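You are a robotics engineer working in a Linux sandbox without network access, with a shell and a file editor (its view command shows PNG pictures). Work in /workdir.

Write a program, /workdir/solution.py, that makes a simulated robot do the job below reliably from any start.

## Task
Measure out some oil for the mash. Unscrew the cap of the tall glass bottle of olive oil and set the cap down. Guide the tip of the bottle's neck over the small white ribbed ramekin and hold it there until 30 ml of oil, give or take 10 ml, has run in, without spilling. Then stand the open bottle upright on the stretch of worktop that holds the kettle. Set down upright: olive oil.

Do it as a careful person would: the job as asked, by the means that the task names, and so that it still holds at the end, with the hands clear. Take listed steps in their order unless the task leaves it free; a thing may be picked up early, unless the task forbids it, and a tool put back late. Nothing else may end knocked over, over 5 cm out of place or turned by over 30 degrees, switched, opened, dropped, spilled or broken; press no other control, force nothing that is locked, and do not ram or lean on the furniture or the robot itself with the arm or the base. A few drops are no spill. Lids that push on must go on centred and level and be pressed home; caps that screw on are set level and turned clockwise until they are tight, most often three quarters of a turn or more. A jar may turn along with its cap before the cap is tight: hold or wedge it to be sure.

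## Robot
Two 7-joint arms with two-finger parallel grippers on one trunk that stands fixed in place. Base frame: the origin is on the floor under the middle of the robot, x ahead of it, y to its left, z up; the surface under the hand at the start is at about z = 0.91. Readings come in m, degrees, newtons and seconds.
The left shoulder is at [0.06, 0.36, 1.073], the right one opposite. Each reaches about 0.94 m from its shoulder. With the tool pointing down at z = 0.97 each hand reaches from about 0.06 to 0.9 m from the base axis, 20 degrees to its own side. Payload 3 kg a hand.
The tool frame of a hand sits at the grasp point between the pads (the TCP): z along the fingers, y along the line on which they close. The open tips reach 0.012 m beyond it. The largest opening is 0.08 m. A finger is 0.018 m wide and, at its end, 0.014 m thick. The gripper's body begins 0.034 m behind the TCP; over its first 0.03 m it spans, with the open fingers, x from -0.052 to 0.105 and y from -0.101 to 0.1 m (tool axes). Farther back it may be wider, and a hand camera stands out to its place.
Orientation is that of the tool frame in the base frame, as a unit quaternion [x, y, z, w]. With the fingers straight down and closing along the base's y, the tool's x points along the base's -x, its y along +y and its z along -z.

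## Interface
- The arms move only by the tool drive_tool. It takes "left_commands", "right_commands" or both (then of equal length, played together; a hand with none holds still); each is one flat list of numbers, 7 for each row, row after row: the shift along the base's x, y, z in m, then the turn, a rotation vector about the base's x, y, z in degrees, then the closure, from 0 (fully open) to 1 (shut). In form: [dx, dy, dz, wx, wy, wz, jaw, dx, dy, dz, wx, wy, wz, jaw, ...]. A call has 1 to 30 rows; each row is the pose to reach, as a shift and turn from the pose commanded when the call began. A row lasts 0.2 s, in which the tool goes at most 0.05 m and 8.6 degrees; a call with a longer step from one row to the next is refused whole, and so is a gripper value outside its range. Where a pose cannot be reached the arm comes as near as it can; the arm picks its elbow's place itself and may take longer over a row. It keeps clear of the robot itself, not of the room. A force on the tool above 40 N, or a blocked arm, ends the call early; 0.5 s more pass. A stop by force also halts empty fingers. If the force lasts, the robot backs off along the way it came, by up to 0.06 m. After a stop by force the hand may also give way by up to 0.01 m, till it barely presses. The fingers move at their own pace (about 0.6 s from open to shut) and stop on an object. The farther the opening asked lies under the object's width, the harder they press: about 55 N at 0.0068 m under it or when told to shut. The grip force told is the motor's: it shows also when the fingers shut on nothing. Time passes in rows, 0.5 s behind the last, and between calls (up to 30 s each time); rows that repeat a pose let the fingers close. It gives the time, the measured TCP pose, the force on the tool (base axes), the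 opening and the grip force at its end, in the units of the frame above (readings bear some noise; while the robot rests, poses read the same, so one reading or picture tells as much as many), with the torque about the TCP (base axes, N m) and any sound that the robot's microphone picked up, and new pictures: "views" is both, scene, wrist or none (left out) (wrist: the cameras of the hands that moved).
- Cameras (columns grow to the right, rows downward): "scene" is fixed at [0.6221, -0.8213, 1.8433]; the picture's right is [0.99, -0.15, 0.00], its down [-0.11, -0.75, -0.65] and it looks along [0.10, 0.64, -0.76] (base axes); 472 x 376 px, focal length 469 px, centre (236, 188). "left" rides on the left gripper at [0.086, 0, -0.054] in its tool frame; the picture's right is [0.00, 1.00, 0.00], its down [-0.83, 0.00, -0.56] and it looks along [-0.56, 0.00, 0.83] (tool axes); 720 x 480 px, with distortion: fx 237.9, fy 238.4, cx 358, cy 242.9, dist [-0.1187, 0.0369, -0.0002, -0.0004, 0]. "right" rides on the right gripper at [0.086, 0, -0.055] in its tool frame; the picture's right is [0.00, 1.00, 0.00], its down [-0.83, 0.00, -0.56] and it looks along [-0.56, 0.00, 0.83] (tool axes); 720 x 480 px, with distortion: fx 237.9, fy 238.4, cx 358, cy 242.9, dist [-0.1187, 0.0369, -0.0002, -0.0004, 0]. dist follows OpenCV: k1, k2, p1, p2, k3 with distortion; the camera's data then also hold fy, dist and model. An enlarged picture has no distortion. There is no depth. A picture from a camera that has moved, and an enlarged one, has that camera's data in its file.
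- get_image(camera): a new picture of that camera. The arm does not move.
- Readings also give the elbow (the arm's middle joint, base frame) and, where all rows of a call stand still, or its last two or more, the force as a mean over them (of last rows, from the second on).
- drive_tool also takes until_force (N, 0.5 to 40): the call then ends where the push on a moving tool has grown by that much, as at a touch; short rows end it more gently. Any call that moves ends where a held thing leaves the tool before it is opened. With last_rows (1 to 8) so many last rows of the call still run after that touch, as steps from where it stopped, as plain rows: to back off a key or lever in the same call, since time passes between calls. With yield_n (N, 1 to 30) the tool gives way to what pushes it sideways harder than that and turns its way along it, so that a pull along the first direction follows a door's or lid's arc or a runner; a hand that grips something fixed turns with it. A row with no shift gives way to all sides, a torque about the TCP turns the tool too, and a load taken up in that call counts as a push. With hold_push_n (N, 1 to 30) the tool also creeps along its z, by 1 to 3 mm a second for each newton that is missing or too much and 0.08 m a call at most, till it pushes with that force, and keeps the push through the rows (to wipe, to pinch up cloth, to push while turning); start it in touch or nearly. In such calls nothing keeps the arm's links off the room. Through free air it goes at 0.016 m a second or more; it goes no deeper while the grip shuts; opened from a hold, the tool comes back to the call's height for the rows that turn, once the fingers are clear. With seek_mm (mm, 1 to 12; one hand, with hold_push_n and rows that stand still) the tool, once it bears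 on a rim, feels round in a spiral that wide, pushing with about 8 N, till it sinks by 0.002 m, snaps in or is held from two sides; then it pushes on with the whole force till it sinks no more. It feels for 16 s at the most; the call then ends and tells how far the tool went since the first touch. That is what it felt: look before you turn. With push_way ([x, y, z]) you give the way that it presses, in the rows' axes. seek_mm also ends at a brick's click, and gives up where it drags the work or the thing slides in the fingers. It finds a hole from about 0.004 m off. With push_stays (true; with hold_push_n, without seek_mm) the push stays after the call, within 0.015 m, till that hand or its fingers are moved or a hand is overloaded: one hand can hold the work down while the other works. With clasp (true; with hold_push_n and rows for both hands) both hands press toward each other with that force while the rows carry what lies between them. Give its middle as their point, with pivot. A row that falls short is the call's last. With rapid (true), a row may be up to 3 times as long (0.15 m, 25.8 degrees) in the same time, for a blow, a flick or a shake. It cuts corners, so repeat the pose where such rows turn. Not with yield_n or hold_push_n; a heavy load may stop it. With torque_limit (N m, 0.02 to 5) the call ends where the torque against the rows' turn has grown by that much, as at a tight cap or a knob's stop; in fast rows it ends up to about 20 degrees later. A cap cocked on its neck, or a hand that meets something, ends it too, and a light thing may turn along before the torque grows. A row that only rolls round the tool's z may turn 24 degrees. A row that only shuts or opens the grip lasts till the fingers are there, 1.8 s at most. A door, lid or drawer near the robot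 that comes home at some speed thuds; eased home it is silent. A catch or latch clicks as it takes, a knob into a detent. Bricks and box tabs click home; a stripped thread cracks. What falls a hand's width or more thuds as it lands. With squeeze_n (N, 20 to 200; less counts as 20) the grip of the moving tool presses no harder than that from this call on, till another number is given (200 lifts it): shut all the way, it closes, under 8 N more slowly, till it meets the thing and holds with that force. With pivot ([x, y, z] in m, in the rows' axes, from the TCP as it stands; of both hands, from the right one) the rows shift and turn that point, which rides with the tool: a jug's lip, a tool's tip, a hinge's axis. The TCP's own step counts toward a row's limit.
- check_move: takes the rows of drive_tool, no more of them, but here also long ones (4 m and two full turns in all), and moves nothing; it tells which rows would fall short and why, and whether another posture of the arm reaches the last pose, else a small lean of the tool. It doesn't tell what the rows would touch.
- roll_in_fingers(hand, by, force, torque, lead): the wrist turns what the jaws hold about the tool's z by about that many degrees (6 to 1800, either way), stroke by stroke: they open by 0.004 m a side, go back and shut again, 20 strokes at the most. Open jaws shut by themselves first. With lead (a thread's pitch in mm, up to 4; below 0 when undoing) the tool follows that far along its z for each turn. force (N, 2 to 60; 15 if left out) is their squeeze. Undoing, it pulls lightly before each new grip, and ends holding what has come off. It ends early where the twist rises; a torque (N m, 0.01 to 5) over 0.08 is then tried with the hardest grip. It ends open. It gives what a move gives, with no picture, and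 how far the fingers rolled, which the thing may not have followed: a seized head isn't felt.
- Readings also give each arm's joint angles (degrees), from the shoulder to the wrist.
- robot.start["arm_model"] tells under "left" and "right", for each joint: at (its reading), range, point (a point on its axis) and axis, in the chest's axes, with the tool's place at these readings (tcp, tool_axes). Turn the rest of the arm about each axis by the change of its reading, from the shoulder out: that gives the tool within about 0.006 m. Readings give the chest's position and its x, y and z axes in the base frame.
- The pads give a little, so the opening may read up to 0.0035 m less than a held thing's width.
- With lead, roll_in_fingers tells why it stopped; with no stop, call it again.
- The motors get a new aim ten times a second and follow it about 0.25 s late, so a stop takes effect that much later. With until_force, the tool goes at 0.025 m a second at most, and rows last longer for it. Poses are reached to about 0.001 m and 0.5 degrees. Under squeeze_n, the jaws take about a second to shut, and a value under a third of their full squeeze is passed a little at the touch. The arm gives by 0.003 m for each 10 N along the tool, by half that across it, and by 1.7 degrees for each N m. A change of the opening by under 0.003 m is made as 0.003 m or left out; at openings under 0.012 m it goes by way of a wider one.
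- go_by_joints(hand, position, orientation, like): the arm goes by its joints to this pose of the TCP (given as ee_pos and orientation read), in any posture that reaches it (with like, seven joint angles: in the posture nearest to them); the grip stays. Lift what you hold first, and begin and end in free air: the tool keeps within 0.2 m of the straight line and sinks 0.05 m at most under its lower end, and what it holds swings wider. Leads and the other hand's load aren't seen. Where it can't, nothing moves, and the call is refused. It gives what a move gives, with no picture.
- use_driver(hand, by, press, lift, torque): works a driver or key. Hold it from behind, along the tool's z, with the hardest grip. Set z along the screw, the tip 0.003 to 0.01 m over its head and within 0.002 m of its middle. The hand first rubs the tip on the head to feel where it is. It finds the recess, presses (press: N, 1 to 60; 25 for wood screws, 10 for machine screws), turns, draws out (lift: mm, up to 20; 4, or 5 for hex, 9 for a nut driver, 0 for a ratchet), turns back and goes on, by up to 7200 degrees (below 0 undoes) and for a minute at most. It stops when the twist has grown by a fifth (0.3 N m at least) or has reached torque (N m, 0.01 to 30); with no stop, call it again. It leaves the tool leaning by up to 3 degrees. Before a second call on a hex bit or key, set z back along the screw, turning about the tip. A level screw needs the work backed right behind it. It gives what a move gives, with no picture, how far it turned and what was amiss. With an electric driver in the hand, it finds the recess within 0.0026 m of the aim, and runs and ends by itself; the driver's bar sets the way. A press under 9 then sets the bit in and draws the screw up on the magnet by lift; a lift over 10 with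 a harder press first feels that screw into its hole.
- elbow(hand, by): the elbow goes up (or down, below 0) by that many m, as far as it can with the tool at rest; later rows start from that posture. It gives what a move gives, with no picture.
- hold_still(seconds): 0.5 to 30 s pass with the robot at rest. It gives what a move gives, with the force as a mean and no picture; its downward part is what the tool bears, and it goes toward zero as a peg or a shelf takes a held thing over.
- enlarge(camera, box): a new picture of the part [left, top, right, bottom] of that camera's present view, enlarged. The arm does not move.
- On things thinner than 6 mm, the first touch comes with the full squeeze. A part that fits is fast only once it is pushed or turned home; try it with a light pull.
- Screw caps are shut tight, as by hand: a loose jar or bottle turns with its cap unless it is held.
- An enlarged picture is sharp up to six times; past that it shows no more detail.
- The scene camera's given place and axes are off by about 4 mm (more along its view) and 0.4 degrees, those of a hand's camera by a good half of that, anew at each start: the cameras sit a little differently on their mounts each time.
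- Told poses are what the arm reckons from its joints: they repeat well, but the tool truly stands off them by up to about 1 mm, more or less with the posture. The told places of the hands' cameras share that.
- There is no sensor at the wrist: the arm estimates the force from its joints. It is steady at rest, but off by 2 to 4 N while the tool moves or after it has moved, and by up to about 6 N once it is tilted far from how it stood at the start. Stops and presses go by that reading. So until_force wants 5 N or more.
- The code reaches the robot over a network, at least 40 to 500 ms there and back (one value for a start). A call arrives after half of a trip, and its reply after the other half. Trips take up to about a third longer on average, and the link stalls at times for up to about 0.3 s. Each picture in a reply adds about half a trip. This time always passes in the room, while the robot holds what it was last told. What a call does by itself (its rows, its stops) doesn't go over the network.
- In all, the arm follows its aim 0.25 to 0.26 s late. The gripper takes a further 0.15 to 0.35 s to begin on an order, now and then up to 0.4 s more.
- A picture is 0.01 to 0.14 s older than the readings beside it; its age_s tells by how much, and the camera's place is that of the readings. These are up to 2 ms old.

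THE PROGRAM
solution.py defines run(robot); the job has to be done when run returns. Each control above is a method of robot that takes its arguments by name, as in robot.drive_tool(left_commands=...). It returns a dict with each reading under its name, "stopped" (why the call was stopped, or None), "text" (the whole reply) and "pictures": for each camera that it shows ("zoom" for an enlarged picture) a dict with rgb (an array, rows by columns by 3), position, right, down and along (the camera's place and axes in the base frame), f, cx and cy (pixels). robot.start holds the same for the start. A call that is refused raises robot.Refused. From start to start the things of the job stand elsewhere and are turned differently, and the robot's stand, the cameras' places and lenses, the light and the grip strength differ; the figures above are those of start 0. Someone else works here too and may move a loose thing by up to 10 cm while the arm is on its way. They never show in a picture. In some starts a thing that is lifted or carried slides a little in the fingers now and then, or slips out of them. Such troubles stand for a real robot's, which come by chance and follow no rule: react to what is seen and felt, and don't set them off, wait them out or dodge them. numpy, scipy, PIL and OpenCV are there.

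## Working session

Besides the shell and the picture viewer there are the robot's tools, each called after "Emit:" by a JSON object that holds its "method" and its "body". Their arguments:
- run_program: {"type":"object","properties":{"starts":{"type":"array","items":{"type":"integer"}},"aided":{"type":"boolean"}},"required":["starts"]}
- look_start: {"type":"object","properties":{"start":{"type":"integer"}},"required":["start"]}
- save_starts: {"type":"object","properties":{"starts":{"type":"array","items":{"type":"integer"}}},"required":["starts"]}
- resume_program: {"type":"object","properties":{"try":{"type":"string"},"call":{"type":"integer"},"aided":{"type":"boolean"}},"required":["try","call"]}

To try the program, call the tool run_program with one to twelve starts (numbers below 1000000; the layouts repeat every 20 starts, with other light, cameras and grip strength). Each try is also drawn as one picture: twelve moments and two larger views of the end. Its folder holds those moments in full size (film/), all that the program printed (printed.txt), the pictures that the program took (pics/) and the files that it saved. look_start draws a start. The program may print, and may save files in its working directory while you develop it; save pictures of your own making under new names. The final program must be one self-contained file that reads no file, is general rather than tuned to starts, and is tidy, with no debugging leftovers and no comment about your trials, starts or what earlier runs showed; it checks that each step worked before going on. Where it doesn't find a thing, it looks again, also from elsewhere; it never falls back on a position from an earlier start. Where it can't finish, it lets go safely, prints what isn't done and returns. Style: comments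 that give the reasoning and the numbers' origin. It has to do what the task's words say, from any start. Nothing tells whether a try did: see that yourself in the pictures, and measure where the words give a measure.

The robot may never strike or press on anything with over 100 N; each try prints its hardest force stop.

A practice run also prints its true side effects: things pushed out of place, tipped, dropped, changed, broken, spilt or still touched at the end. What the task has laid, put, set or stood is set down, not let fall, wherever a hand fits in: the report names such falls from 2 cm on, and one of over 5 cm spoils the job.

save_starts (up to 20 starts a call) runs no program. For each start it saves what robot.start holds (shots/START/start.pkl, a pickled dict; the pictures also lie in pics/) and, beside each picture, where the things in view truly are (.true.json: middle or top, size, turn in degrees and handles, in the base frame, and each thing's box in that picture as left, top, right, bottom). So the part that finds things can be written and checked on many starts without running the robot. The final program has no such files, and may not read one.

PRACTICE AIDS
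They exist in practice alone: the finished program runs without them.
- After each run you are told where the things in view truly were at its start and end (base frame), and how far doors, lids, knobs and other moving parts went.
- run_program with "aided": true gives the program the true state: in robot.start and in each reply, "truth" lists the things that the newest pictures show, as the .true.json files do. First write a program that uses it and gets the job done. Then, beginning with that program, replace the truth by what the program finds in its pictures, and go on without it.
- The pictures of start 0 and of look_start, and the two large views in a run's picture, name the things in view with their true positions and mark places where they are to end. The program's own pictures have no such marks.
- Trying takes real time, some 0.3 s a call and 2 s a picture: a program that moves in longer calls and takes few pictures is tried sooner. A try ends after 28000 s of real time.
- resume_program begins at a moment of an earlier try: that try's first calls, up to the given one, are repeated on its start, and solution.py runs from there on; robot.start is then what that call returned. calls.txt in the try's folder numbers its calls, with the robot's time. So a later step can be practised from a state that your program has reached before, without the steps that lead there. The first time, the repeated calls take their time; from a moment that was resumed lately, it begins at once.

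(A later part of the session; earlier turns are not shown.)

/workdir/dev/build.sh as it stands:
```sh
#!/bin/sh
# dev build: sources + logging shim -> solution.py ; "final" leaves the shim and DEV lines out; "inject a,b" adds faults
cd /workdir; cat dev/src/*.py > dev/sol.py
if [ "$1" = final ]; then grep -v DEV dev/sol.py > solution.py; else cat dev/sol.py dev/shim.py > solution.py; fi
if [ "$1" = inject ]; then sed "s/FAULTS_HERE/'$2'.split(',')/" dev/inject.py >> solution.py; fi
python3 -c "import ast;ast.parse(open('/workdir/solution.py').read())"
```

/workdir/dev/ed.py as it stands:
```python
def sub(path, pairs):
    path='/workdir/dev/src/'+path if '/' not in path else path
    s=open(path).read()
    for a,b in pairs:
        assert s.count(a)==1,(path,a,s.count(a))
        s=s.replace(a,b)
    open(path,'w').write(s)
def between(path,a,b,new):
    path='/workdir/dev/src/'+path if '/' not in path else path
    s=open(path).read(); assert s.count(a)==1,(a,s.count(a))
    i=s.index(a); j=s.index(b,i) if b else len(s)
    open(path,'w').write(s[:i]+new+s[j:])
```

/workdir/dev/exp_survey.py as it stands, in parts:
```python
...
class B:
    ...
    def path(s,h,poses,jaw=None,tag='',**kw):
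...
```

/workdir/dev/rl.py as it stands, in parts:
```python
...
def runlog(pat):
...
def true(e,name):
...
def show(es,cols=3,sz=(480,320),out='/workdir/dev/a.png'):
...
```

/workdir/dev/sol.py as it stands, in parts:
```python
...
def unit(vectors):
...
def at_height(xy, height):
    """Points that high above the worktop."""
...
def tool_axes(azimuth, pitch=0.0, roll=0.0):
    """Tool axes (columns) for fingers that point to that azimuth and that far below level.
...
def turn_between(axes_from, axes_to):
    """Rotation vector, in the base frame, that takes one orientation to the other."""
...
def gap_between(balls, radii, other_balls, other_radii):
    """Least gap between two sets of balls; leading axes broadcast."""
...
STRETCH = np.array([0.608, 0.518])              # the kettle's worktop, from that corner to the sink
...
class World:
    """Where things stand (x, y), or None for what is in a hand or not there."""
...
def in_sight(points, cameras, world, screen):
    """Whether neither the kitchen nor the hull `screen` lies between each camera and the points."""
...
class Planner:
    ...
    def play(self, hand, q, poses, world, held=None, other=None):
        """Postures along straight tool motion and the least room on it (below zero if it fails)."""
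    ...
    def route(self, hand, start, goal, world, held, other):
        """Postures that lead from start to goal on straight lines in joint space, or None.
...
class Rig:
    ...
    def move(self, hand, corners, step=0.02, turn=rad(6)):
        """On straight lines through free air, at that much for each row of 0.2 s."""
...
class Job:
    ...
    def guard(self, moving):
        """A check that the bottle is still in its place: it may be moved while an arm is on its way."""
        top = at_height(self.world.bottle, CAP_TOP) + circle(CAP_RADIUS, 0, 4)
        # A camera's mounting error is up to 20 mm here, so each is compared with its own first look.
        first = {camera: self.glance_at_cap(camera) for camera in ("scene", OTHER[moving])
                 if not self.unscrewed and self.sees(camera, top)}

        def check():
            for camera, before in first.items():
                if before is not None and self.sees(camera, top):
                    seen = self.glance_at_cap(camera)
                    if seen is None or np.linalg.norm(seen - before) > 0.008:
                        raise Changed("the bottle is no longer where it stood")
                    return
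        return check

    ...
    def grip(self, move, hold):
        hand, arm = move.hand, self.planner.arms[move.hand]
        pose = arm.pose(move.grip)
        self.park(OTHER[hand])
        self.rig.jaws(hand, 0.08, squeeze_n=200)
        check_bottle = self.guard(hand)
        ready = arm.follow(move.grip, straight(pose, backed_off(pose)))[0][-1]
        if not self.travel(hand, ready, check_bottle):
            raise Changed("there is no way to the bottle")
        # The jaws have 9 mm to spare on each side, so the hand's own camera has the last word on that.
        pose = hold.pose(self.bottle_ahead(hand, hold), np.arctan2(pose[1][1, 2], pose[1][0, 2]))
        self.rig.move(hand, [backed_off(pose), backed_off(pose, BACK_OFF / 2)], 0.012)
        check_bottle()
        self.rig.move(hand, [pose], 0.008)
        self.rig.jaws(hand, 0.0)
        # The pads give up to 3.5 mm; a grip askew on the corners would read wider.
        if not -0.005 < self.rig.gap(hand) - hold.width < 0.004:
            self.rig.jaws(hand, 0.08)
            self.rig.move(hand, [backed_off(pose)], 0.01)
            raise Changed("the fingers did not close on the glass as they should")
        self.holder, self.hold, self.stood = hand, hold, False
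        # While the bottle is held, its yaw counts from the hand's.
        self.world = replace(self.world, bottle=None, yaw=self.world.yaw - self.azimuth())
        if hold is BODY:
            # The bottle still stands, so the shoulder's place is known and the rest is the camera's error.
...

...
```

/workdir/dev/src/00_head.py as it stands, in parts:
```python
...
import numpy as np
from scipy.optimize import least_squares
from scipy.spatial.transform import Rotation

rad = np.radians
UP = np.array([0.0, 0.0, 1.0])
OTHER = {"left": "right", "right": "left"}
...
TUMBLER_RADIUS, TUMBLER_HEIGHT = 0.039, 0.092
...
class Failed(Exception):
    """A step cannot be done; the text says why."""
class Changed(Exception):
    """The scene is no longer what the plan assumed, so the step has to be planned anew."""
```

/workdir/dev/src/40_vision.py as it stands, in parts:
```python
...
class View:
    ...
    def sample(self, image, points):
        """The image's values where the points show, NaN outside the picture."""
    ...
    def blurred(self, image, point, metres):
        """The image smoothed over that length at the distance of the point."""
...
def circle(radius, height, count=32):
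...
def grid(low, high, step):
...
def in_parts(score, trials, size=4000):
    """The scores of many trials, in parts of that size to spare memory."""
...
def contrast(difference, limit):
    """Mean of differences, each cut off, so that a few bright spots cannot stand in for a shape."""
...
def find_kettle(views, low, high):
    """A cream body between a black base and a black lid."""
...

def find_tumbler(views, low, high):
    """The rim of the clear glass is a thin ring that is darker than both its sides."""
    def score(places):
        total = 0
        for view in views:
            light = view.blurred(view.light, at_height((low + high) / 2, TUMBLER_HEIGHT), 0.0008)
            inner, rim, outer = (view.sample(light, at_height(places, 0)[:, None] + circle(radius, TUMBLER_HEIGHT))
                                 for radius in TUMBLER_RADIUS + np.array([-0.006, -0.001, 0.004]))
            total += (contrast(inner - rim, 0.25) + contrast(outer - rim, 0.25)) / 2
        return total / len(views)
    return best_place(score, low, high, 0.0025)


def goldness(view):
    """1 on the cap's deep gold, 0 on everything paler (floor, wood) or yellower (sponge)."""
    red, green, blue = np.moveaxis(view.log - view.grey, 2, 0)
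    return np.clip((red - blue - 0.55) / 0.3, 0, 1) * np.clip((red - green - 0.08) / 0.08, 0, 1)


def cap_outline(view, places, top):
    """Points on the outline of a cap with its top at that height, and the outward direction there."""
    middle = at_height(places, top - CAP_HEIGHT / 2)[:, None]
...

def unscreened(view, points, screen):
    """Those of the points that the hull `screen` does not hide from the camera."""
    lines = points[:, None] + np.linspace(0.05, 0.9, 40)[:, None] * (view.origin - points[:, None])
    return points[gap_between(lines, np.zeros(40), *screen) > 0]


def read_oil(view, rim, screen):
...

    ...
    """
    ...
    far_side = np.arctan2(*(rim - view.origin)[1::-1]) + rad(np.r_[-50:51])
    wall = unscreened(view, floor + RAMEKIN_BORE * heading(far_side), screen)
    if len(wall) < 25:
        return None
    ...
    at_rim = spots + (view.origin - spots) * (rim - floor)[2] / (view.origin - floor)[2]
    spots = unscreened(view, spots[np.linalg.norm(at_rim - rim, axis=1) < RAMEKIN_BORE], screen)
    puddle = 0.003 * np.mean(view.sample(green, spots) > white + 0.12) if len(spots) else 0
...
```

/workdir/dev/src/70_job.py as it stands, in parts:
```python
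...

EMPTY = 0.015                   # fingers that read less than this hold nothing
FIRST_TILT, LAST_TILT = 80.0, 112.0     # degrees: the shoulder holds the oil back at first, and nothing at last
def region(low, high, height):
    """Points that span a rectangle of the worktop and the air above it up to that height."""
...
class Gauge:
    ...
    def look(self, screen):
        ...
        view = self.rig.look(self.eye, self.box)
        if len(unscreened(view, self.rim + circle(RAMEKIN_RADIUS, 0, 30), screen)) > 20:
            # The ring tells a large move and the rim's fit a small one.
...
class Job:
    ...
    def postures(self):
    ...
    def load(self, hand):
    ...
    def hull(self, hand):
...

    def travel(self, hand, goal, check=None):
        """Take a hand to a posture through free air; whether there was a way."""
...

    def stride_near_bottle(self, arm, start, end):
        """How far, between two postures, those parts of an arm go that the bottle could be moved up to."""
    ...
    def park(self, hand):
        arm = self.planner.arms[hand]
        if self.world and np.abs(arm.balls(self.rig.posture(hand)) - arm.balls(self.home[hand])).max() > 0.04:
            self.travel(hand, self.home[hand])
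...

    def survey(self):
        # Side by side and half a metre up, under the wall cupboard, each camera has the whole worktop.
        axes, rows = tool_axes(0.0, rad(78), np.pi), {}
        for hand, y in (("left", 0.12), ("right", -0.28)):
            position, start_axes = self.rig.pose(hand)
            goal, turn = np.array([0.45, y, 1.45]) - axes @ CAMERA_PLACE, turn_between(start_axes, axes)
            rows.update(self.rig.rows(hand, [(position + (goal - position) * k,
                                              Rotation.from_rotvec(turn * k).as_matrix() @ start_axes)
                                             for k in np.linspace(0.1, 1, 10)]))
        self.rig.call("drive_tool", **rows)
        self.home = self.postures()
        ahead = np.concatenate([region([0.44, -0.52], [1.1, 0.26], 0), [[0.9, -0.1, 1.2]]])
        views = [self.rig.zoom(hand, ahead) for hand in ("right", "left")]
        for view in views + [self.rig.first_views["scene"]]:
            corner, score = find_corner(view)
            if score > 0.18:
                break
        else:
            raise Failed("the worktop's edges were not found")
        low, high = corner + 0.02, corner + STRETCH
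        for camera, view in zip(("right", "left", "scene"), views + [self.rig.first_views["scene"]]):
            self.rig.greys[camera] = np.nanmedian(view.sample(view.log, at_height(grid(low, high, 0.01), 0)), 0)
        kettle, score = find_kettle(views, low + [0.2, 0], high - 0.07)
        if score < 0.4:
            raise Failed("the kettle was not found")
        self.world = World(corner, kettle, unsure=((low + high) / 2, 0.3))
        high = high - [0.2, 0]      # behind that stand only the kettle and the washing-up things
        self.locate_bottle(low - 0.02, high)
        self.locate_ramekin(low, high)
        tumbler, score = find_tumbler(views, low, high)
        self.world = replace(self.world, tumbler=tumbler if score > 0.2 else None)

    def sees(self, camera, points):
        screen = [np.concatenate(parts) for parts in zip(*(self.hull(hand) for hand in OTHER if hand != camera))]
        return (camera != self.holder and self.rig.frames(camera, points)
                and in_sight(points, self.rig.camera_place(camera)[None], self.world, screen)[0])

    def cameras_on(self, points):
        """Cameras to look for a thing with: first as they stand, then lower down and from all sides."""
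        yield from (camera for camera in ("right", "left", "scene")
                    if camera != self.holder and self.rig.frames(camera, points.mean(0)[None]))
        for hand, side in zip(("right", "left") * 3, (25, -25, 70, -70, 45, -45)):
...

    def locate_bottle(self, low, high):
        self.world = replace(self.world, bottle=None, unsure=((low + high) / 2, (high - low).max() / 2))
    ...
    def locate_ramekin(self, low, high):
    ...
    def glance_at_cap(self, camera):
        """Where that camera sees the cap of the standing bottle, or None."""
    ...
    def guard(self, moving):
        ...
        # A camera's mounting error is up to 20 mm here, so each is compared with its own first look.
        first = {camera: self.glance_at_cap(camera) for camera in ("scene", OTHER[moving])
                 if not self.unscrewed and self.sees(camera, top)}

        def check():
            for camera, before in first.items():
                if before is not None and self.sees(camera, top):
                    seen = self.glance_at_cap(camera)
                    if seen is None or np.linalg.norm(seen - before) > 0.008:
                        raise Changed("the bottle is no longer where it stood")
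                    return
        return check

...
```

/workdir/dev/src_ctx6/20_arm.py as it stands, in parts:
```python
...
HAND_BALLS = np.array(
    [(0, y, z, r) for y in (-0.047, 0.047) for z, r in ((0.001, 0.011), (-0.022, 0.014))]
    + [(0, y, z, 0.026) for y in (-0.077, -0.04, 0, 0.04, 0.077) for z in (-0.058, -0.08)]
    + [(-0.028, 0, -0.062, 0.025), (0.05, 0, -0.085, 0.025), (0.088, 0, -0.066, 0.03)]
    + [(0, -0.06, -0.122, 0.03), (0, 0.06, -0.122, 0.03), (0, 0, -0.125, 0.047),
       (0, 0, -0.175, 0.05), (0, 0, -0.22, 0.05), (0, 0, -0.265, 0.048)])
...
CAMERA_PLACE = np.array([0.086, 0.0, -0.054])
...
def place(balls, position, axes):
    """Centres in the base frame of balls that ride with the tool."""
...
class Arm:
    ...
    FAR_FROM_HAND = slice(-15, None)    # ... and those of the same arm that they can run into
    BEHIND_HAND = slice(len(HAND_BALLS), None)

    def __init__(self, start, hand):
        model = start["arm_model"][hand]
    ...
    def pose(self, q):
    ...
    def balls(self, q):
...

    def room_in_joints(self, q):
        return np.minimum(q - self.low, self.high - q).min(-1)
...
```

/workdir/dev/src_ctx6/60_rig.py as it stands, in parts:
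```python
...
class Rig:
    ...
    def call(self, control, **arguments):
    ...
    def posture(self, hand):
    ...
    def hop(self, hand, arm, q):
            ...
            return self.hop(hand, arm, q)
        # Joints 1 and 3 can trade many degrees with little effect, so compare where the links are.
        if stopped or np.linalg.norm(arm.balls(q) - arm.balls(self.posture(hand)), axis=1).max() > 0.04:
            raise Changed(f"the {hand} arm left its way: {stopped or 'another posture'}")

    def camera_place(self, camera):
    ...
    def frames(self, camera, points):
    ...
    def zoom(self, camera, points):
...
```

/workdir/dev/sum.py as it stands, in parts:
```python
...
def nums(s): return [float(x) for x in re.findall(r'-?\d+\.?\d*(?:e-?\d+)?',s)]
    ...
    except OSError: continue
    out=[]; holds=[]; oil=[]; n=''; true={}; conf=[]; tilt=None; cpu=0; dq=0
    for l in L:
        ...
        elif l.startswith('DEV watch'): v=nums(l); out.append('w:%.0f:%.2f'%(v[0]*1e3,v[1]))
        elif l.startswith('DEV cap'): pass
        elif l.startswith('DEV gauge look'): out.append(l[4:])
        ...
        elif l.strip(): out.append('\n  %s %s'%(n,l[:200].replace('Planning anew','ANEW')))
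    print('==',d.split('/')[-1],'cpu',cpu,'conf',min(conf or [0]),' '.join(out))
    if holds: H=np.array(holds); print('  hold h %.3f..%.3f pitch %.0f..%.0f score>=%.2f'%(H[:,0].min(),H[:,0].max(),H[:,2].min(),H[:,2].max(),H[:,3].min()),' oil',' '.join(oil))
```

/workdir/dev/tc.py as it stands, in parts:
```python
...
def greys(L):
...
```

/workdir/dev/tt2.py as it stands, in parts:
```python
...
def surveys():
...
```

```bash
cd /workdir; grep -v "^  " runs/031_start33/log.txt | awk '/^#105 /,/^#112 /' | cut -c1-170; python3 - <<'E'
import sys; sys.path.insert(0,'dev')
from rl import *
a=runlog('031_start30'); b=runlog('031_start33')
show([e for e in a if e['n'] in (7,8,10,12)]+[e for e in b if e['n'] in (8,14,16,18)],4,(360,300))
E
grep -E "confirm|^#([7-9]|1[0-8]) " runs/031_start3[03]/log.txt | cut -d: -f2 | cut -c1-120
```

```text
#105 121.7 take_bottle/put_down/jaws drive l [0.5947, -0.0162, 1.1624] F[1.8, -0.2, 3.9] gap 0.0330 q[81, 8, -34, 119, -106, 64, -49]
#106 124.0 take_bottle/put_down/jaws drive l [0.5947, -0.0162, 1.1625] F[1.9, -0.2, 3.9] gap 0.0796 q[81, 8, -34, 119, -106, 64, -49]
#107 126.0 take_bottle/put_down drive l [0.5265, -0.0324, 1.1628] F[2.7, -0.6, 3.5] gap 0.0796 q[85, 2, -29, 126, -102, 73, -50]
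#108  take_bottle/put_down/bottle_ahead get_i left
DEV centre [ 0.5913 -0.0162] [-0.003 -0.   ] 0.80
#109 128.0 park/travel/hop go_by l [0.5083, -0.084, 1.3058] F[2.9, -0.8, 3.4] gap 0.0796 q[84, 2, -24, 101, -74, 76, -23] dq 12.3
#110 130.0 park/travel/hop go_by l [0.5603, 0.0513, 1.3479] F[3.0, -0.4, 2.8] gap 0.0796 q[73, 2, -30, 85, -39, 88, 2] dq 27.8
#111 132.4 park/travel/hop go_by l [0.5452, 0.1198, 1.4145] F[1.2, -1.5, 0.9] gap 0.0796 q[64, 1, -36, 68, -5, 100, 27] dq 43.7
Planning anew: the left arm left its way: another posture.
#112  take_stock/locate_bottle enlar right
#7  _survey2/survey/locate_ramekin enlar right
#8 9.6 take_bottle/grip/jaws drive l [0.546, 0.1199, 1.4152] F[1.6, -1.4, 2.4] gap 0.0801 q[26, 1, 2, 68, -6, 100, 27] c
#9  grip/guard/glance_at_cap enlar scene
DEV confirm scene [ 0.002 -0.012] 0.92
#10  grip/guard/glance_at_cap enlar right
DEV confirm right [-0.001  0.001] 0.91
#11 12.8 grip/travel/hop go_by l [0.5408, 0.0444, 1.2231] F[0.1, 0.2, 0.1] gap 0.0801 q[31, 12, -5, 79, 19, 102, 32] dq 
#12  travel/check/glance_at_cap enlar scene
DEV confirm scene [-0.032 -0.032] 0.00
#13  take_stock/locate_bottle enlar right
#14  take_stock/locate_bottle enlar right
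#15  take_stock/locate_ramekin enlar right
#16  take_stock/locate_ramekin enlar right
#17 19.3 take_bottle/grip/jaws drive l [0.5408, 0.0444, 1.2231] F[-0.7, 0.4, 0.2] gap 0.0801 q[31, 12, -5, 79, 19, 102, 
#18  grip/guard/glance_at_cap enlar scene
DEV confirm scene [-0.032 -0.032] 0.00
DEV confirm right [-0.001  0.001] 0.93
DEV confirm right [-0.001  0.001] 0.92
DEV confirm right [-0.001  0.001] 0.92
DEV confirm right [-0.001  0.001] 0.93
DEV confirm right [-0.001  0.001] 0.92
DEV confirm right [-0.001  0.001] 0.91
DEV confirm right [-0.001  0.001] 0.92
DEV confirm right [-0.001  0.001] 0.91
DEV confirm right [-0.001  0.001] 0.91
DEV confirm right [-0.001  0.001] 0.91
DEV confirm right [-0.001  0.001] 0.91
DEV confirm right [-0.001  0.001] 0.90
DEV confirm right [-0.001  0.001] 0.92
DEV confirm right [-0.001  0.001] 0.92
DEV confirm right [-0.001  0.001] 0.91
DEV confirm right [-0.001  0.001] 0.92
DEV confirm right [-0.001  0.001] 0.92
DEV confirm right [-0.001  0.001] 0.92
DEV confirm right [-0.001  0.001] 0.92
DEV confirm right [-0.001  0.001] 0.92
DEV confirm right [-0.001  0.001] 0.92
DEV confirm right [-0.001  0.001] 0.91
#7  _survey2/survey/locate_ramekin enlar right
#8 19.2 take_bottle/grip/jaws drive r [0.5454, -0.2798, 1.4156] F[-0.1, 0.1, -1.5] gap 0.0801 q[6, -10, 4, 81, -1, 97, 9
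#9  grip/guard/glance_at_cap enlar scene
DEV confirm scene [0.01  0.002] 0.88
#10  grip/guard/glance_at_cap enlar left
DEV confirm left [0.011 0.003] 0.93
#11 21.8 grip/travel/hop go_by r [0.5982, -0.3136, 1.277] F[0.2, 2.3, -0.3] gap 0.0801 q[10, 6, 10, 86, -39, 107, -23] d
#12  travel/check/glance_at_cap enlar scene
DEV confirm scene [0.01  0.002] 0.88
#13 23.7 grip/travel/hop go_by r [0.6788, -0.2327, 1.2643] F[1.9, 1.2, -1.8] gap 0.0801 q[20, 18, 14, 84, -73, 104, -46]
#14  travel/check/glance_at_cap enlar scene
DEV confirm scene [0.01  0.002] 0.89
#15 25.4 grip/travel/hop go_by r [0.7044, -0.1528, 1.2599] F[1.0, 1.3, -1.1] gap 0.0801 q[26, 24, 13, 84, -90, 102, -58]
#16  travel/check/glance_at_cap enlar scene
DEV confirm scene [0.009 0.003] 0.47
#17 26.8 grip/travel/hop go_by r [0.7109, -0.1042, 1.2552] F[1.3, 1.5, -0.9] gap 0.0801 q[30, 27, 13, 84, -98, 101, -64]
#18  travel/check/glance_at_cap enlar scene
DEV confirm scene [-0.032 -0.032] 0.00
DEV confirm scene [0. 0.] 0.89
DEV confirm right [-0.005  0.004] 0.91
DEV confirm scene [0. 0.] 0.89
DEV confirm scene [0. 0.] 0.89
DEV confirm scene [0. 0.] 0.89
DEV confirm scene [0. 0.] 0.89
DEV confirm scene [0. 0.] 0.88
DEV confirm scene [0. 0.] 0.90
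DEV confirm scene [0. 0.] 0.90
DEV confirm scene [0. 0.] 0.91
DEV confirm scene [-0.001 -0.004] 0.89
DEV confirm right [-0.007  0.   ] 0.91
DEV confirm scene [-0.001 -0.004] 0.90
DEV confirm scene [-0.001 -0.004] 0.90
DEV confirm scene [-0.001 -0.004] 0.90
DEV confirm scene [-0.001 -0.004] 0.90
DEV confirm scene [-0.001 -0.004] 0.90
DEV confirm scene [-0.001 -0.004] 0.90
DEV confirm scene [-0.001 -0.004] 0.90
DEV confirm scene [ 0.001 -0.004] 0.89
DEV confirm right [-0.004 -0.   ] 0.95
DEV confirm scene [ 0.001 -0.004] 0.89
DEV confirm scene [ 0.001 -0.004] 0.89
DEV confirm scene [ 0.001 -0.004] 0.90
DEV confirm scene [ 0.001 -0.004] 0.90
DEV confirm scene [ 0.001 -0.004] 0.90
DEV confirm scene [ 0.001 -0.004] 0.91
DEV confirm scene [ 0.001 -0.004] 0.91
DEV confirm scene [ 0.001 -0.004] 0.91
DEV confirm scene [ 0.001 -0.004] 0.90
DEV confirm scene [ 0.001 -0.004] 0.89
DEV confirm scene [ 0.001 -0.004] 0.87
```

View /workdir/dev/a.png

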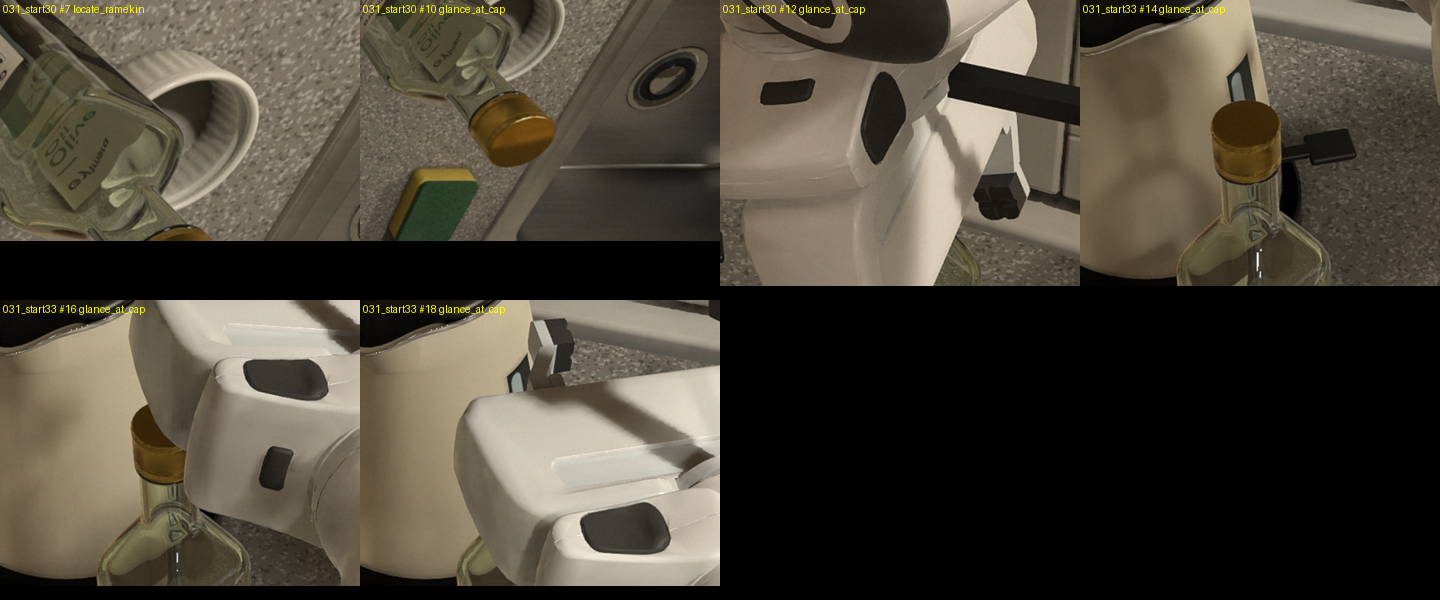

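```bash
cd /workdir; python3 - <<'E'
import sys; sys.path.insert(0,'dev')
from ed import *
sub('00_head.py',[('from scipy.optimize import least_squares\n','from scipy.ndimage import maximum_filter\nfrom scipy.optimize import least_squares\n')])
between('40_vision.py','def find_tumbler','def goldness','''def find_tumbler(views, low, high):
    """The rim of the clear glass is a thin ring that is darker than both its sides."""
    places, outward = grid(low, high, 0.002), circle(1, 0, 48)
    columns = len(np.unique(places[:, 0]))

    def scores(view):
        light = view.blurred(view.light, at_height((low + high) / 2, TUMBLER_HEIGHT), 0.0008)

        def score(part):
            ring = at_height(part, TUMBLER_HEIGHT)[:, None] + TUMBLER_RADIUS * outward
            across = 0.003 * unit(np.cross(np.cross(UP, outward), ring - view.origin))
            sides = np.minimum(view.sample(light, ring + across), view.sample(light, ring - across))
            return contrast(sides - view.sample(light, ring), 0.05)
        # Each camera is off in its own way by more than the rim is wide, so each gets 4 mm of play.
        return maximum_filter(in_parts(score, places).reshape(-1, columns), 5).ravel()

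    total = np.mean([scores(view) for view in views], 0)
    return np.median(places[total > total.max() - 0.02], 0), total.max()


''')
sub('40_vision.py',[('''def unscreened(view, points, screen):
    """Those of the points that the hull `screen` does not hide from the camera."""
    lines = points[:, None] + np.linspace(0.05, 0.9, 40)[:, None] * (view.origin - points[:, None])
    return points[gap_between(lines, np.zeros(40), *screen) > 0]
''','''def unscreened(camera, points, screen):
    """Those of the points that the hull `screen` does not hide from a camera at that place."""
    lines = points[:, None] + np.linspace(0.03, 0.9, 50)[:, None] * (camera - points[:, None])
    return points[gap_between(lines, np.zeros(50), *screen) > 0]
'''),
('wall = unscreened(view, ','wall = unscreened(view.origin, '),('spots = unscreened(view, ','spots = unscreened(view.origin, ')])
sub('20_arm.py',[('''    def room_in_joints(self, q):''','''    def apart(self, q, other):
        """How far apart two postures have the hand, forearm or elbow."""
        return np.linalg.norm(self.balls(q) - self.balls(other), axis=-1)[self.FROM_ELBOW].max()

    def room_in_joints(self, q):'''),
('''    BEHIND_HAND = slice(len(HAND_BALLS), None)
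''','''    BEHIND_HAND = slice(len(HAND_BALLS), None)
    FROM_ELBOW = slice(0, -8)
''')])
sub('60_rig.py',[('''        # Joints 1 and 3 can trade many degrees with little effect, so compare where the links are.
        if stopped or np.linalg.norm(arm.balls(q) - arm.balls(self.posture(hand)), axis=1).max() > 0.04:
''','''        if stopped or arm.apart(q, self.posture(hand)) > 0.04:
''')])
sub('70_job.py',[('len(unscreened(view, self.rim','len(unscreened(view.origin, self.rim'),
('''np.abs(arm.balls(self.rig.posture(hand)) - arm.balls(self.home[hand])).max() > 0.04:''','''arm.apart(self.rig.posture(hand), self.home[hand]) > 0.05:'''),
('''        return (camera != self.holder and self.rig.frames(camera, points)
                and in_sight(points, self.rig.camera_place(camera)[None], self.world, screen)[0])
''','''        eye = self.rig.camera_place(camera)
        return (self.rig.frames(camera, points) and in_sight(points, eye[None], self.world, screen)[0]
                and len(unscreened(eye, points, screen)) == len(points))
'''),
('''for camera in ("scene", OTHER[moving])
''','''for camera in (OTHER[moving], "scene")
'''),
('''            for camera, before in first.items():
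                if before is not None and self.sees(camera, top):
                    seen = self.glance_at_cap(camera)
                    if seen is None or np.linalg.norm(seen - before) > 0.008:
                        raise Changed("the bottle is no longer where it stood")
                    return
''','''            cameras = [camera for camera, before in first.items() if before is not None and self.sees(camera, top)]
            for camera in cameras:
                seen = self.glance_at_cap(camera)
                if seen is not None and np.linalg.norm(seen - first[camera]) < 0.008:
                    return
            if cameras:
                raise Changed("the bottle is no longer where it stood")
'''),
])
between('70_job.py','    def travel(self','    def stride_near_bottle','''    def travel(self, hand, goal, check=None, reroutes=5):
        """Take a hand to a posture through free air, with a check after each hop; whether there was a way."""
        q, arm = self.rig.posture(hand), self.planner.arms[hand]
        way = self.planner.route(hand, q, goal, self.world, self.load(hand), self.hull(OTHER[hand]))
        if way is None:
            return False
        # In hops of 45 degrees at most the arm has no other way to choose than the planned one.
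        hops = [hop for start, end in zip([q] + way, way)
                for hop in np.linspace(start, end, 2 + int(np.abs(end - start).max() / rad(45)))[1:]]
        while hops:
            if check and self.stride_near_bottle(arm, q, hops[0]) > 0.08:
                hops.insert(0, (q + hops[0]) / 2)
                continue
            q = hops.pop(0)
            self.rig.hop(hand, arm, q)
            if check:
                check()
            # While joint 2 is near zero the robot trades joint 1 for joint 3, which would bend the way ahead.
            if hops and reroutes and np.abs(self.rig.posture(hand) - q).max() > rad(15):
                return self.travel(hand, goal, check, reroutes - 1)
        return True

''')
between('70_job.py','    def survey(self):','    def sees(self','''    def survey(self):
        # Half a metre up, under the wall cupboard, each camera has the whole worktop.  The stands further
        # back are for looking again.
        for x, z, pitch in ((0.45, 1.45, 78), (0.36, 1.45, 68), (0.4, 1.55, 78)):
            views = self.overlook(x, z, rad(pitch))
            corners = [corner for corner, score in map(find_corner, views) if score > 0.18]
            if corners:
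                low, high = corners[0] + 0.02, corners[0] + STRETCH
                kettle, score = find_kettle(views[:2], low + [0.2, 0], high - 0.07)
                if score > 0.4:
                    break
        else:
            raise Failed("the worktop with the kettle was not found")
        for camera, view in zip(CAMERAS, views):
            self.rig.greys[camera] = np.nanmedian(view.sample(view.log, at_height(grid(low, high, 0.01), 0)), 0)
        self.world, self.home = World(corners[0], kettle, unsure=((low + high) / 2, 0.3)), self.postures()
        high = high - [0.2, 0]      # behind that stand only the kettle and the washing-up things
        self.locate_tumbler(low, high)
        self.locate_bottle(low - 0.02, high)
        self.locate_ramekin(low, high)

    def overlook(self, x, z, pitch):
        """Bring both hands' cameras side by side to that place; the worktop in each of the CAMERAS."""
        axes, rows = tool_axes(0.0, pitch, np.pi), {}
        for hand, y in (("left", 0.12), ("right", -0.28)):
            position, start_axes = self.rig.pose(hand)
            goal, turn = np.array([x, y, z]) - axes @ CAMERA_PLACE, turn_between(start_axes, axes)
            rows.update(self.rig.rows(hand, [(position + (goal - position) * k,
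                                              Rotation.from_rotvec(turn * k).as_matrix() @ start_axes)
                                             for k in np.linspace(0.1, 1, 10)]))
        self.rig.call("drive_tool", **rows)
        ahead = np.concatenate([region([0.44, -0.52], [1.1, 0.26], 0), [[0.9, -0.1, 1.2]]])
        return [self.rig.zoom(hand, ahead) for hand in CAMERAS[:2]] + [self.rig.first_views["scene"]]

''')
sub('70_job.py',[('''    def locate_bottle(self, low, high):''','''    def locate_tumbler(self, low, high):
        """It is only in the way, and hard to see: two cameras have to agree on it."""
        area, views = region(low, high, TUMBLER_HEIGHT), []
        for camera in self.cameras_on(area):
            views.append(self.rig.zoom(camera, area))
            if len(views) > 1:
                xy, score = find_tumbler(views[-2:], low, high)
                print(f"DEV tumbler {camera} {xy} {score:.2f}")
                if score > 0.15:
                    self.world = replace(self.world, tumbler=xy)
                    return

    def locate_bottle(self, low, high):'''),
('''(camera for camera in ("right", "left", "scene")
''','''(camera for camera in CAMERAS
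'''),
('''EMPTY = 0.015 ''','''CAMERAS = ("right", "left", "scene")    # in the order of trust: the right hand is nearest to the worktop
EMPTY = 0.015 '''),
])
sub('/workdir/dev/sum.py',[('''        elif l.startswith('DEV cap'): pass''','''        elif l.startswith('DEV tumbler'): v=nums(l); tum=np.array(v[:2]); out.append('tum:%s:%.2f'%(l.split()[2][0],v[-1]))
        elif l.startswith('DEV cap'): pass'''),
('''    print('==',d''','''    if 'tumbler' in true and tum is not None: out.insert(0,'tumerr %.0f'%(1e3*np.linalg.norm(tum-true['tumbler'][:2])))
    print('==',d'''),('cpu=0; dq=0','cpu=0; dq=0; tum=None')])
E
sh dev/build.sh; python3 - <<'E'
import sys,time; sys.path.insert(0,'/workdir/dev')
from tt2 import *
o=[]
for s,vs,w,ref in surveys():
    t=time.time(); xy,sc=find_tumbler(vs,w.corner+.02,w.corner+STRETCH-[.2,0]); o.append('%d:%.0fmm:%.2f'%(s,1e3*np.linalg.norm(xy-ref),sc))
print(' '.join(o),time.time()-t)
E
```

```text
36:4mm:0.39 34:3mm:0.58 33:1mm:0.27 30:4mm:0.66 37:1mm:0.77 35:2mm:0.64 32:3mm:0.83 31:4mm:0.72 29:3mm:0.75 26:2mm:0.73 28:2mm:0.63 27:0mm:0.74 25:4mm:0.67 24:4mm:0.81 23:4mm:0.89 22:6mm:0.80 21:2mm:0.47 20:6mm:0.38 19:1mm:0.72 18:2mm:0.70 17:0mm:0.72 16:1mm:0.33 15:3mm:0.79 13:5mm:0.60 8:5mm:0.34 14:4mm:0.40 12:4mm:0.62 11:2mm:0.56 10:1mm:0.74 5:3mm:0.92 4:4mm:0.63 1:2mm:0.52 9:4mm:0.86 7:3mm:0.51 6:0mm:0.77 2:1mm:0.81 3:4mm:0.79 0:1mm:0.83 0.7670555114746094
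```

```bash
cd /workdir; python3 - <<'E'
import sys; sys.path.insert(0,'dev')
from ed import *
sub('70_job.py',[('''        """A check that the bottle is still in its place: it may be moved while an arm is on its way."""
        top =''','''        """A check that the capped bottle is still in its place: it may be moved while an arm is on its way."""
        top ='''),
('''                 if not self.unscrewed and self.sees(camera, top)}''','''                 if self.sees(camera, top)}'''),
('''        check_bottle = self.guard(hand)
''','''        check_bottle = None if self.unscrewed else self.guard(hand)
'''),
('''        check_bottle()
        self.rig.move(hand, [pose], 0.008)''','''        if check_bottle:
            check_bottle()
        self.rig.move(hand, [pose], 0.008)'''),
])
E
sh dev/build.sh; python3 -m pyflakes dev/sol.py 2>&1 | head
```

```text
python3.13: No module named pyflakes
```

Emit:
{"method": "run_program", "body": {"starts": [38,39,40,41,42,43,44,53,56,73], "aided": true}}

```text
start 38: the program ran to its end; ended at 303 s after 249 calls; force stops 0; side effects: none; picture: runs/032_start38/film.png
truly, at the start (base frame, m): olive oil bottle middle [0.722, -0.193, 1.054], turned 47.0 degrees; ramekin middle [0.652, 0.066, 0.933], turned -42.0 degrees; right kitchen unit worktop top [0.788, -0.149, 0.91], turned -90.0 degrees; lid middle [0.722, -0.193, 1.191], turned 47.0 degrees
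truly, at the end (base frame, m): olive oil bottle middle [0.686, -0.086, 1.054], turned 12.0 degrees; ramekin middle [0.652, 0.066, 0.933], turned -42.0 degrees; right kitchen unit worktop top [0.788, -0.149, 0.91], turned -90.0 degrees
truly, parts that move: kettle lid turns from 0 (shut) to 82 (open) degrees: -0 at the start, -0 to -0 on the way, -0 at the end; kettle switch turns from 0 (shut) to 14 (open) degrees: 0 at the start, 0 to 0 on the way, 0 at the end; kitchen unit cupboard drawer slides from 0 (shut) to 475 (open) mm: 0 at the start, 0 to 0 on the way, 0 at the end; tap spout turns from 0 (shut) to 60 (open) degrees: 0 at the start, 0 to 0 on the way, 0 at the end; tap lever turns from 0 (shut) to 40 (open) degrees: -0 at the start, -0 to -0 on the way, -0 at the end
Planning anew: the bottle now stands where there is room to work.
Done: 30 ml of oil are in the ramekin, and the open bottle stands on the worktop.

start 39: the program ran to its end; ended at 297 s after 250 calls; force stops 0; side effects: none; picture: runs/032_start39/film.png
truly, at the start (base frame, m): olive oil bottle middle [0.646, -0.335, 1.054], turned -117.0 degrees; ramekin middle [0.645, -0.088, 0.933], turned 154.0 degrees; right kitchen unit worktop top [0.788, -0.199, 0.91], turned -90.0 degrees; lid middle [0.646, -0.335, 1.191], turned -117.0 degrees; tumbler middle [0.534, -0.4, 0.956], turned 180.0 degrees
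truly, at the end (base frame, m): olive oil bottle middle [0.645, -0.237, 1.054], turned -90.0 degrees; ramekin middle [0.645, -0.088, 0.933], turned 154.0 degrees; right kitchen unit worktop top [0.788, -0.199, 0.91], turned -90.0 degrees
truly, parts that move: kettle lid turns from 0 (shut) to 82 (open) degrees: -0 at the start, -0 to -0 on the way, -0 at the end; kettle switch turns from 0 (shut) to 14 (open) degrees: 0 at the start, 0 to 0 on the way, 0 at the end; kitchen unit cupboard drawer slides from 0 (shut) to 475 (open) mm: 0 at the start, 0 to 0 on the way, 0 at the end; microwave door turns from 0 (shut) to 100 (open) degrees: 0 at the start, 0 to 0 on the way, 0 at the end; tap spout turns from 0 (shut) to 60 (open) degrees: 0 at the start, 0 to 0 on the way, 0 at the end
Planning anew: the bottle now stands where there is room to work.
Done: 28 ml of oil are in the ramekin, and the open bottle stands on the worktop.

start 40: the program ran to its end; ended at 316 s after 260 calls; force stops 0; side effects: none; picture: runs/032_start40/film.png
truly, at the start (base frame, m): olive oil bottle middle [0.734, -0.205, 1.054], turned -47.0 degrees; ramekin middle [0.737, 0.039, 0.933], turned 50.0 degrees; right kitchen unit worktop top [0.788, -0.149, 0.91], turned -90.0 degrees; lid middle [0.734, -0.205, 1.191], turned -47.0 degrees
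truly, at the end (base frame, m): olive oil bottle middle [0.708, -0.111, 1.054], turned -103.0 degrees; ramekin middle [0.737, 0.039, 0.933], turned 50.0 degrees; right kitchen unit worktop top [0.788, -0.149, 0.91], turned -90.0 degrees
truly, parts that move: kettle lid turns from 0 (shut) to 82 (open) degrees: -0 at the start, -0 to -0 on the way, -0 at the end; kettle switch turns from 0 (shut) to 14 (open) degrees: 0 at the start, 0 to 0 on the way, 0 at the end; kitchen unit cupboard drawer slides from 0 (shut) to 475 (open) mm: 0 at the start, 0 to 0 on the way, 0 at the end; tap spout turns from 0 (shut) to 60 (open) degrees: 0 at the start, 0 to 0 on the way, 0 at the end
Planning anew: the bottle now stands where there is room to work.
Done: 27 ml of oil are in the ramekin, and the open bottle stands on the worktop.

start 41: the program ran to its end; ended at 253 s after 227 calls; force stops 0; side effects: none; picture: runs/032_start41/film.png
truly, at the start (base frame, m): olive oil bottle middle [0.605, -0.04, 1.054], turned -72.0 degrees; ramekin middle [0.696, -0.24, 0.933], turned -104.0 degrees; right kitchen unit worktop top [0.788, -0.199, 0.91], turned -90.0 degrees; lid middle [0.605, -0.04, 1.191], turned -72.0 degrees; kettle lid middle [0.899, -0.275, 1.125], turned to -0.0 degrees (shut 0.0, open 82.0)
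truly, at the end (base frame, m): olive oil bottle middle [0.638, -0.102, 1.054], turned -66.0 degrees; ramekin middle [0.696, -0.24, 0.933], turned -104.0 degrees; right kitchen unit worktop top [0.788, -0.199, 0.91], turned -90.0 degrees
truly, parts that move: kettle lid turns from 0 (shut) to 82 (open) degrees: -0 at the start, -0 to -0 on the way, -0 at the end; kettle switch turns from 0 (shut) to 14 (open) degrees: 0 at the start, 0 to 0 on the way, 0 at the end; kitchen unit cupboard drawer slides from 0 (shut) to 475 (open) mm: 0 at the start, 0 to 0 on the way, 0 at the end; microwave door turns from 0 (shut) to 100 (open) degrees: 0 at the start, 0 to 0 on the way, 0 at the end
Planning anew: the bottle slid in the fingers.
Done: 30 ml of oil are in the ramekin, and the open bottle stands on the worktop.

start 42: the program ran to its end; ended at 288 s after 286 calls; force stops 0; side effects: none; picture: runs/032_start42/film.png
truly, at the start (base frame, m): olive oil bottle middle [0.738, -0.226, 1.054], turned 132.0 degrees; ramekin middle [0.581, -0.098, 0.933], turned -29.0 degrees; right kitchen unit worktop top [0.788, -0.199, 0.91], turned -90.0 degrees; lid middle [0.738, -0.226, 1.191], turned 132.0 degrees; tumbler middle [0.518, -0.4, 0.956], turned 180.0 degrees
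truly, at the end (base frame, m): olive oil bottle middle [0.731, -0.079, 1.054], turned -174.0 degrees; ramekin middle [0.581, -0.098, 0.933], turned -29.0 degrees; right kitchen unit worktop top [0.788, -0.199, 0.91], turned -90.0 degrees
truly, parts that move: kettle lid turns from 0 (shut) to 82 (open) degrees: -0 at the start, -0 to -0 on the way, -0 at the end; kettle switch turns from 0 (shut) to 14 (open) degrees: 0 at the start, 0 to 0 on the way, 0 at the end; kitchen unit cupboard drawer slides from 0 (shut) to 475 (open) mm: 0 at the start, 0 to 0 on the way, 0 at the end; microwave door turns from 0 (shut) to 100 (open) degrees: 0 at the start, 0 to 0 on the way, 0 at the end; tap lever turns from 0 (shut) to 40 (open) degrees: -0 at the start, -0 to -0 on the way, -0 at the end
Planning anew: the bottle now stands where there is room to work.
Planning anew: the right arm left its way: another posture.
Done: 31 ml of oil are in the ramekin, and the open bottle stands on the worktop.

start 43: the program ran to its end; ended at 272 s after 204 calls; force stops 0; side effects: none; picture: runs/032_start43/film.png
truly, at the start (base frame, m): olive oil bottle middle [0.579, 0.043, 1.054], turned 38.0 degrees; ramekin middle [0.754, -0.005, 0.933], turned -149.0 degrees; right kitchen unit worktop top [0.788, -0.149, 0.91], turned -90.0 degrees; lid middle [0.579, 0.043, 1.191], turned 38.0 degrees
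truly, at the end (base frame, m): olive oil bottle middle [0.612, 0.041, 1.054], turned 71.0 degrees; ramekin middle [0.754, -0.005, 0.933], turned -149.0 degrees; right kitchen unit worktop top [0.788, -0.149, 0.91], turned -90.0 degrees
truly, parts that move: kettle switch turns from 0 (shut) to 14 (open) degrees: 0 at the start, 0 to 0 on the way, 0 at the end; kettle lid turns from 0 (shut) to 82 (open) degrees: -0 at the start, -0 to -0 on the way, -0 at the end
Done: 30 ml of oil are in the ramekin, and the open bottle stands on the worktop.

start 44: the program ran to its end; ended at 356 s after 255 calls; force stops 0; side effects: none; picture: runs/032_start44/film.png
truly, at the start (base frame, m): olive oil bottle middle [0.721, -0.234, 1.054], turned 134.0 degrees; ramekin middle [0.602, -0.127, 0.933], turned 160.0 degrees; right kitchen unit worktop top [0.788, -0.099, 0.91], turned -90.0 degrees; lid middle [0.721, -0.234, 1.191], turned 134.0 degrees
truly, at the end (base frame, m): olive oil bottle middle [0.566, 0.024, 1.054], turned 100.0 degrees; ramekin middle [0.602, -0.127, 0.933], turned 160.0 degrees; right kitchen unit worktop top [0.788, -0.099, 0.91], turned -90.0 degrees
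truly, parts that move: tap spout turns from 0 (shut) to 60 (open) degrees: 0 at the start, 0 to 0 on the way, 0 at the end; kettle lid turns from 0 (shut) to 82 (open) degrees: -0 at the start, -0 to -0 on the way, -0 at the end; kettle switch turns from 0 (shut) to 14 (open) degrees: 0 at the start, 0 to 0 on the way, 0 at the end; kitchen unit cupboard drawer slides from 0 (shut) to 475 (open) mm: 0 at the start, 0 to 0 on the way, 0 at the end; microwave door turns from 0 (shut) to 100 (open) degrees: 0 at the start, 0 to 0 on the way, 0 at the end; microwave turntable turns from 0 (shut) to 90 (open) degrees: 0 at the start, 0 to 0 on the way, 0 at the end
Planning anew: the bottle now stands where there is room to work.
Done: 27 ml of oil are in the ramekin, and the open bottle stands on the worktop.

start 53: the program ran to its end; ended at 286 s after 258 calls; force stops 0; side effects: none; picture: runs/032_start53/film.png
truly, at the start (base frame, m): olive oil bottle middle [0.768, -0.089, 1.054], turned -115.0 degrees; ramekin middle [0.658, -0.119, 0.933], turned -104.0 degrees; right kitchen unit worktop top [0.788, -0.199, 0.91], turned -90.0 degrees; lid middle [0.768, -0.089, 1.191], turned -115.0 degrees; kettle lid middle [0.898, -0.276, 1.125], turned to -0.0 degrees (shut 0.0, open 82.0)
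truly, at the end (base frame, m): olive oil bottle middle [0.546, -0.016, 1.054], turned -131.0 degrees; ramekin middle [0.658, -0.119, 0.933], turned -104.0 degrees; right kitchen unit worktop top [0.788, -0.199, 0.91], turned -90.0 degrees
truly, parts that move: kettle lid turns from 0 (shut) to 82 (open) degrees: -0 at the start, -0 to -0 on the way, -0 at the end; kettle switch turns from 0 (shut) to 14 (open) degrees: 0 at the start, 0 to 0 on the way, 0 at the end; tap spout turns from 0 (shut) to 60 (open) degrees: 0 at the start, 0 to 0 on the way, 0 at the end
Planning anew: the bottle now stands where there is room to work.
Done: 30 ml of oil are in the ramekin, and the open bottle stands on the worktop.

start 56: the program ran to its end; ended at 599 s after 619 calls; force stops 1, the hardest at 43 N; side effects: spilled 149 ml or g; something was spilt; picture: runs/032_start56/film.png
truly, at the start (base frame, m): olive oil bottle middle [0.75, -0.087, 1.054], turned 179.0 degrees; ramekin middle [0.61, -0.106, 0.933], turned -113.0 degrees; right kitchen unit worktop top [0.788, -0.199, 0.91], turned -90.0 degrees; lid middle [0.75, -0.087, 1.191], turned 179.0 degrees
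truly, at the end (base frame, m): olive oil bottle middle [0.539, -0.006, 1.054], turned -144.0 degrees; ramekin middle [0.61, -0.106, 0.933], turned -113.0 degrees; right kitchen unit worktop top [0.788, -0.199, 0.91], turned -90.0 degrees
truly, parts that move: kettle lid turns from 0 (shut) to 82 (open) degrees: -0 at the start, -0 to -0 on the way, -0 at the end; kettle switch turns from 0 (shut) to 14 (open) degrees: 0 at the start, 0 to 0 on the way, 0 at the end; kitchen unit cupboard drawer slides from 0 (shut) to 475 (open) mm: 0 at the start, 0 to 0 on the way, 0 at the end; tap lever turns from 0 (shut) to 40 (open) degrees: -0 at the start, -0 to -0 on the way, -0 at the end; microwave door turns from 0 (shut) to 100 (open) degrees: 0 at the start, 0 to 0 on the way, 0 at the end; microwave turntable turns from 0 (shut) to 90 (open) degrees: 0 at the start, 0 to 0 on the way, 0 at the end; tap spout turns from 0 (shut) to 60 (open) degrees: 0 at the start, 0 to 0 on the way, 0 at the end
Planning anew: the right hand fell short: stopped in row 4 (right hand): the force on the tool passed its limit at 43 N (the readings are from after the stop); 
Planning anew: the bottle slid in the fingers.
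Giving up: there are 6 ml in the ramekin.
Traceback (most recent call last):
<run_path>.Failed: there are 6 ml in the ramekin
Not done: measuring the oil (6 ml so far); standing the bottle.

start 73: the program ran to its end; ended at 315 s after 266 calls; force stops 0; side effects: none; picture: runs/032_start73/film.png
truly, at the start (base frame, m): olive oil bottle middle [0.768, -0.089, 1.054], turned -115.0 degrees; ramekin middle [0.658, -0.119, 0.933], turned -104.0 degrees; right kitchen unit worktop top [0.788, -0.199, 0.91], turned -90.0 degrees; lid middle [0.768, -0.089, 1.191], turned -115.0 degrees; kettle lid middle [0.898, -0.276, 1.125], turned to -0.0 degrees (shut 0.0, open 82.0)
truly, at the end (base frame, m): olive oil bottle middle [0.546, -0.016, 1.054], turned -133.0 degrees; ramekin middle [0.658, -0.119, 0.933], turned -104.0 degrees; right kitchen unit worktop top [0.788, -0.199, 0.91], turned -90.0 degrees
truly, parts that move: kettle lid turns from 0 (shut) to 82 (open) degrees: -0 at the start, -0 to -0 on the way, -0 at the end; tap spout turns from 0 (shut) to 60 (open) degrees: 0 at the start, 0 to 0 on the way, 0 at the end; kettle switch turns from 0 (shut) to 14 (open) degrees: 0 at the start, 0 to 0 on the way, 0 at the end; kitchen unit cupboard drawer slides from 0 (shut) to 475 (open) mm: 0 at the start, 0 to 0 on the way, 0 at the end; microwave door turns from 0 (shut) to 100 (open) degrees: 0 at the start, 0 to 0 on the way, 0 at the end
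Planning anew: the bottle now stands where there is room to work.
Done: 30 ml of oil are in the ramekin, and the open bottle stands on the worktop.
```

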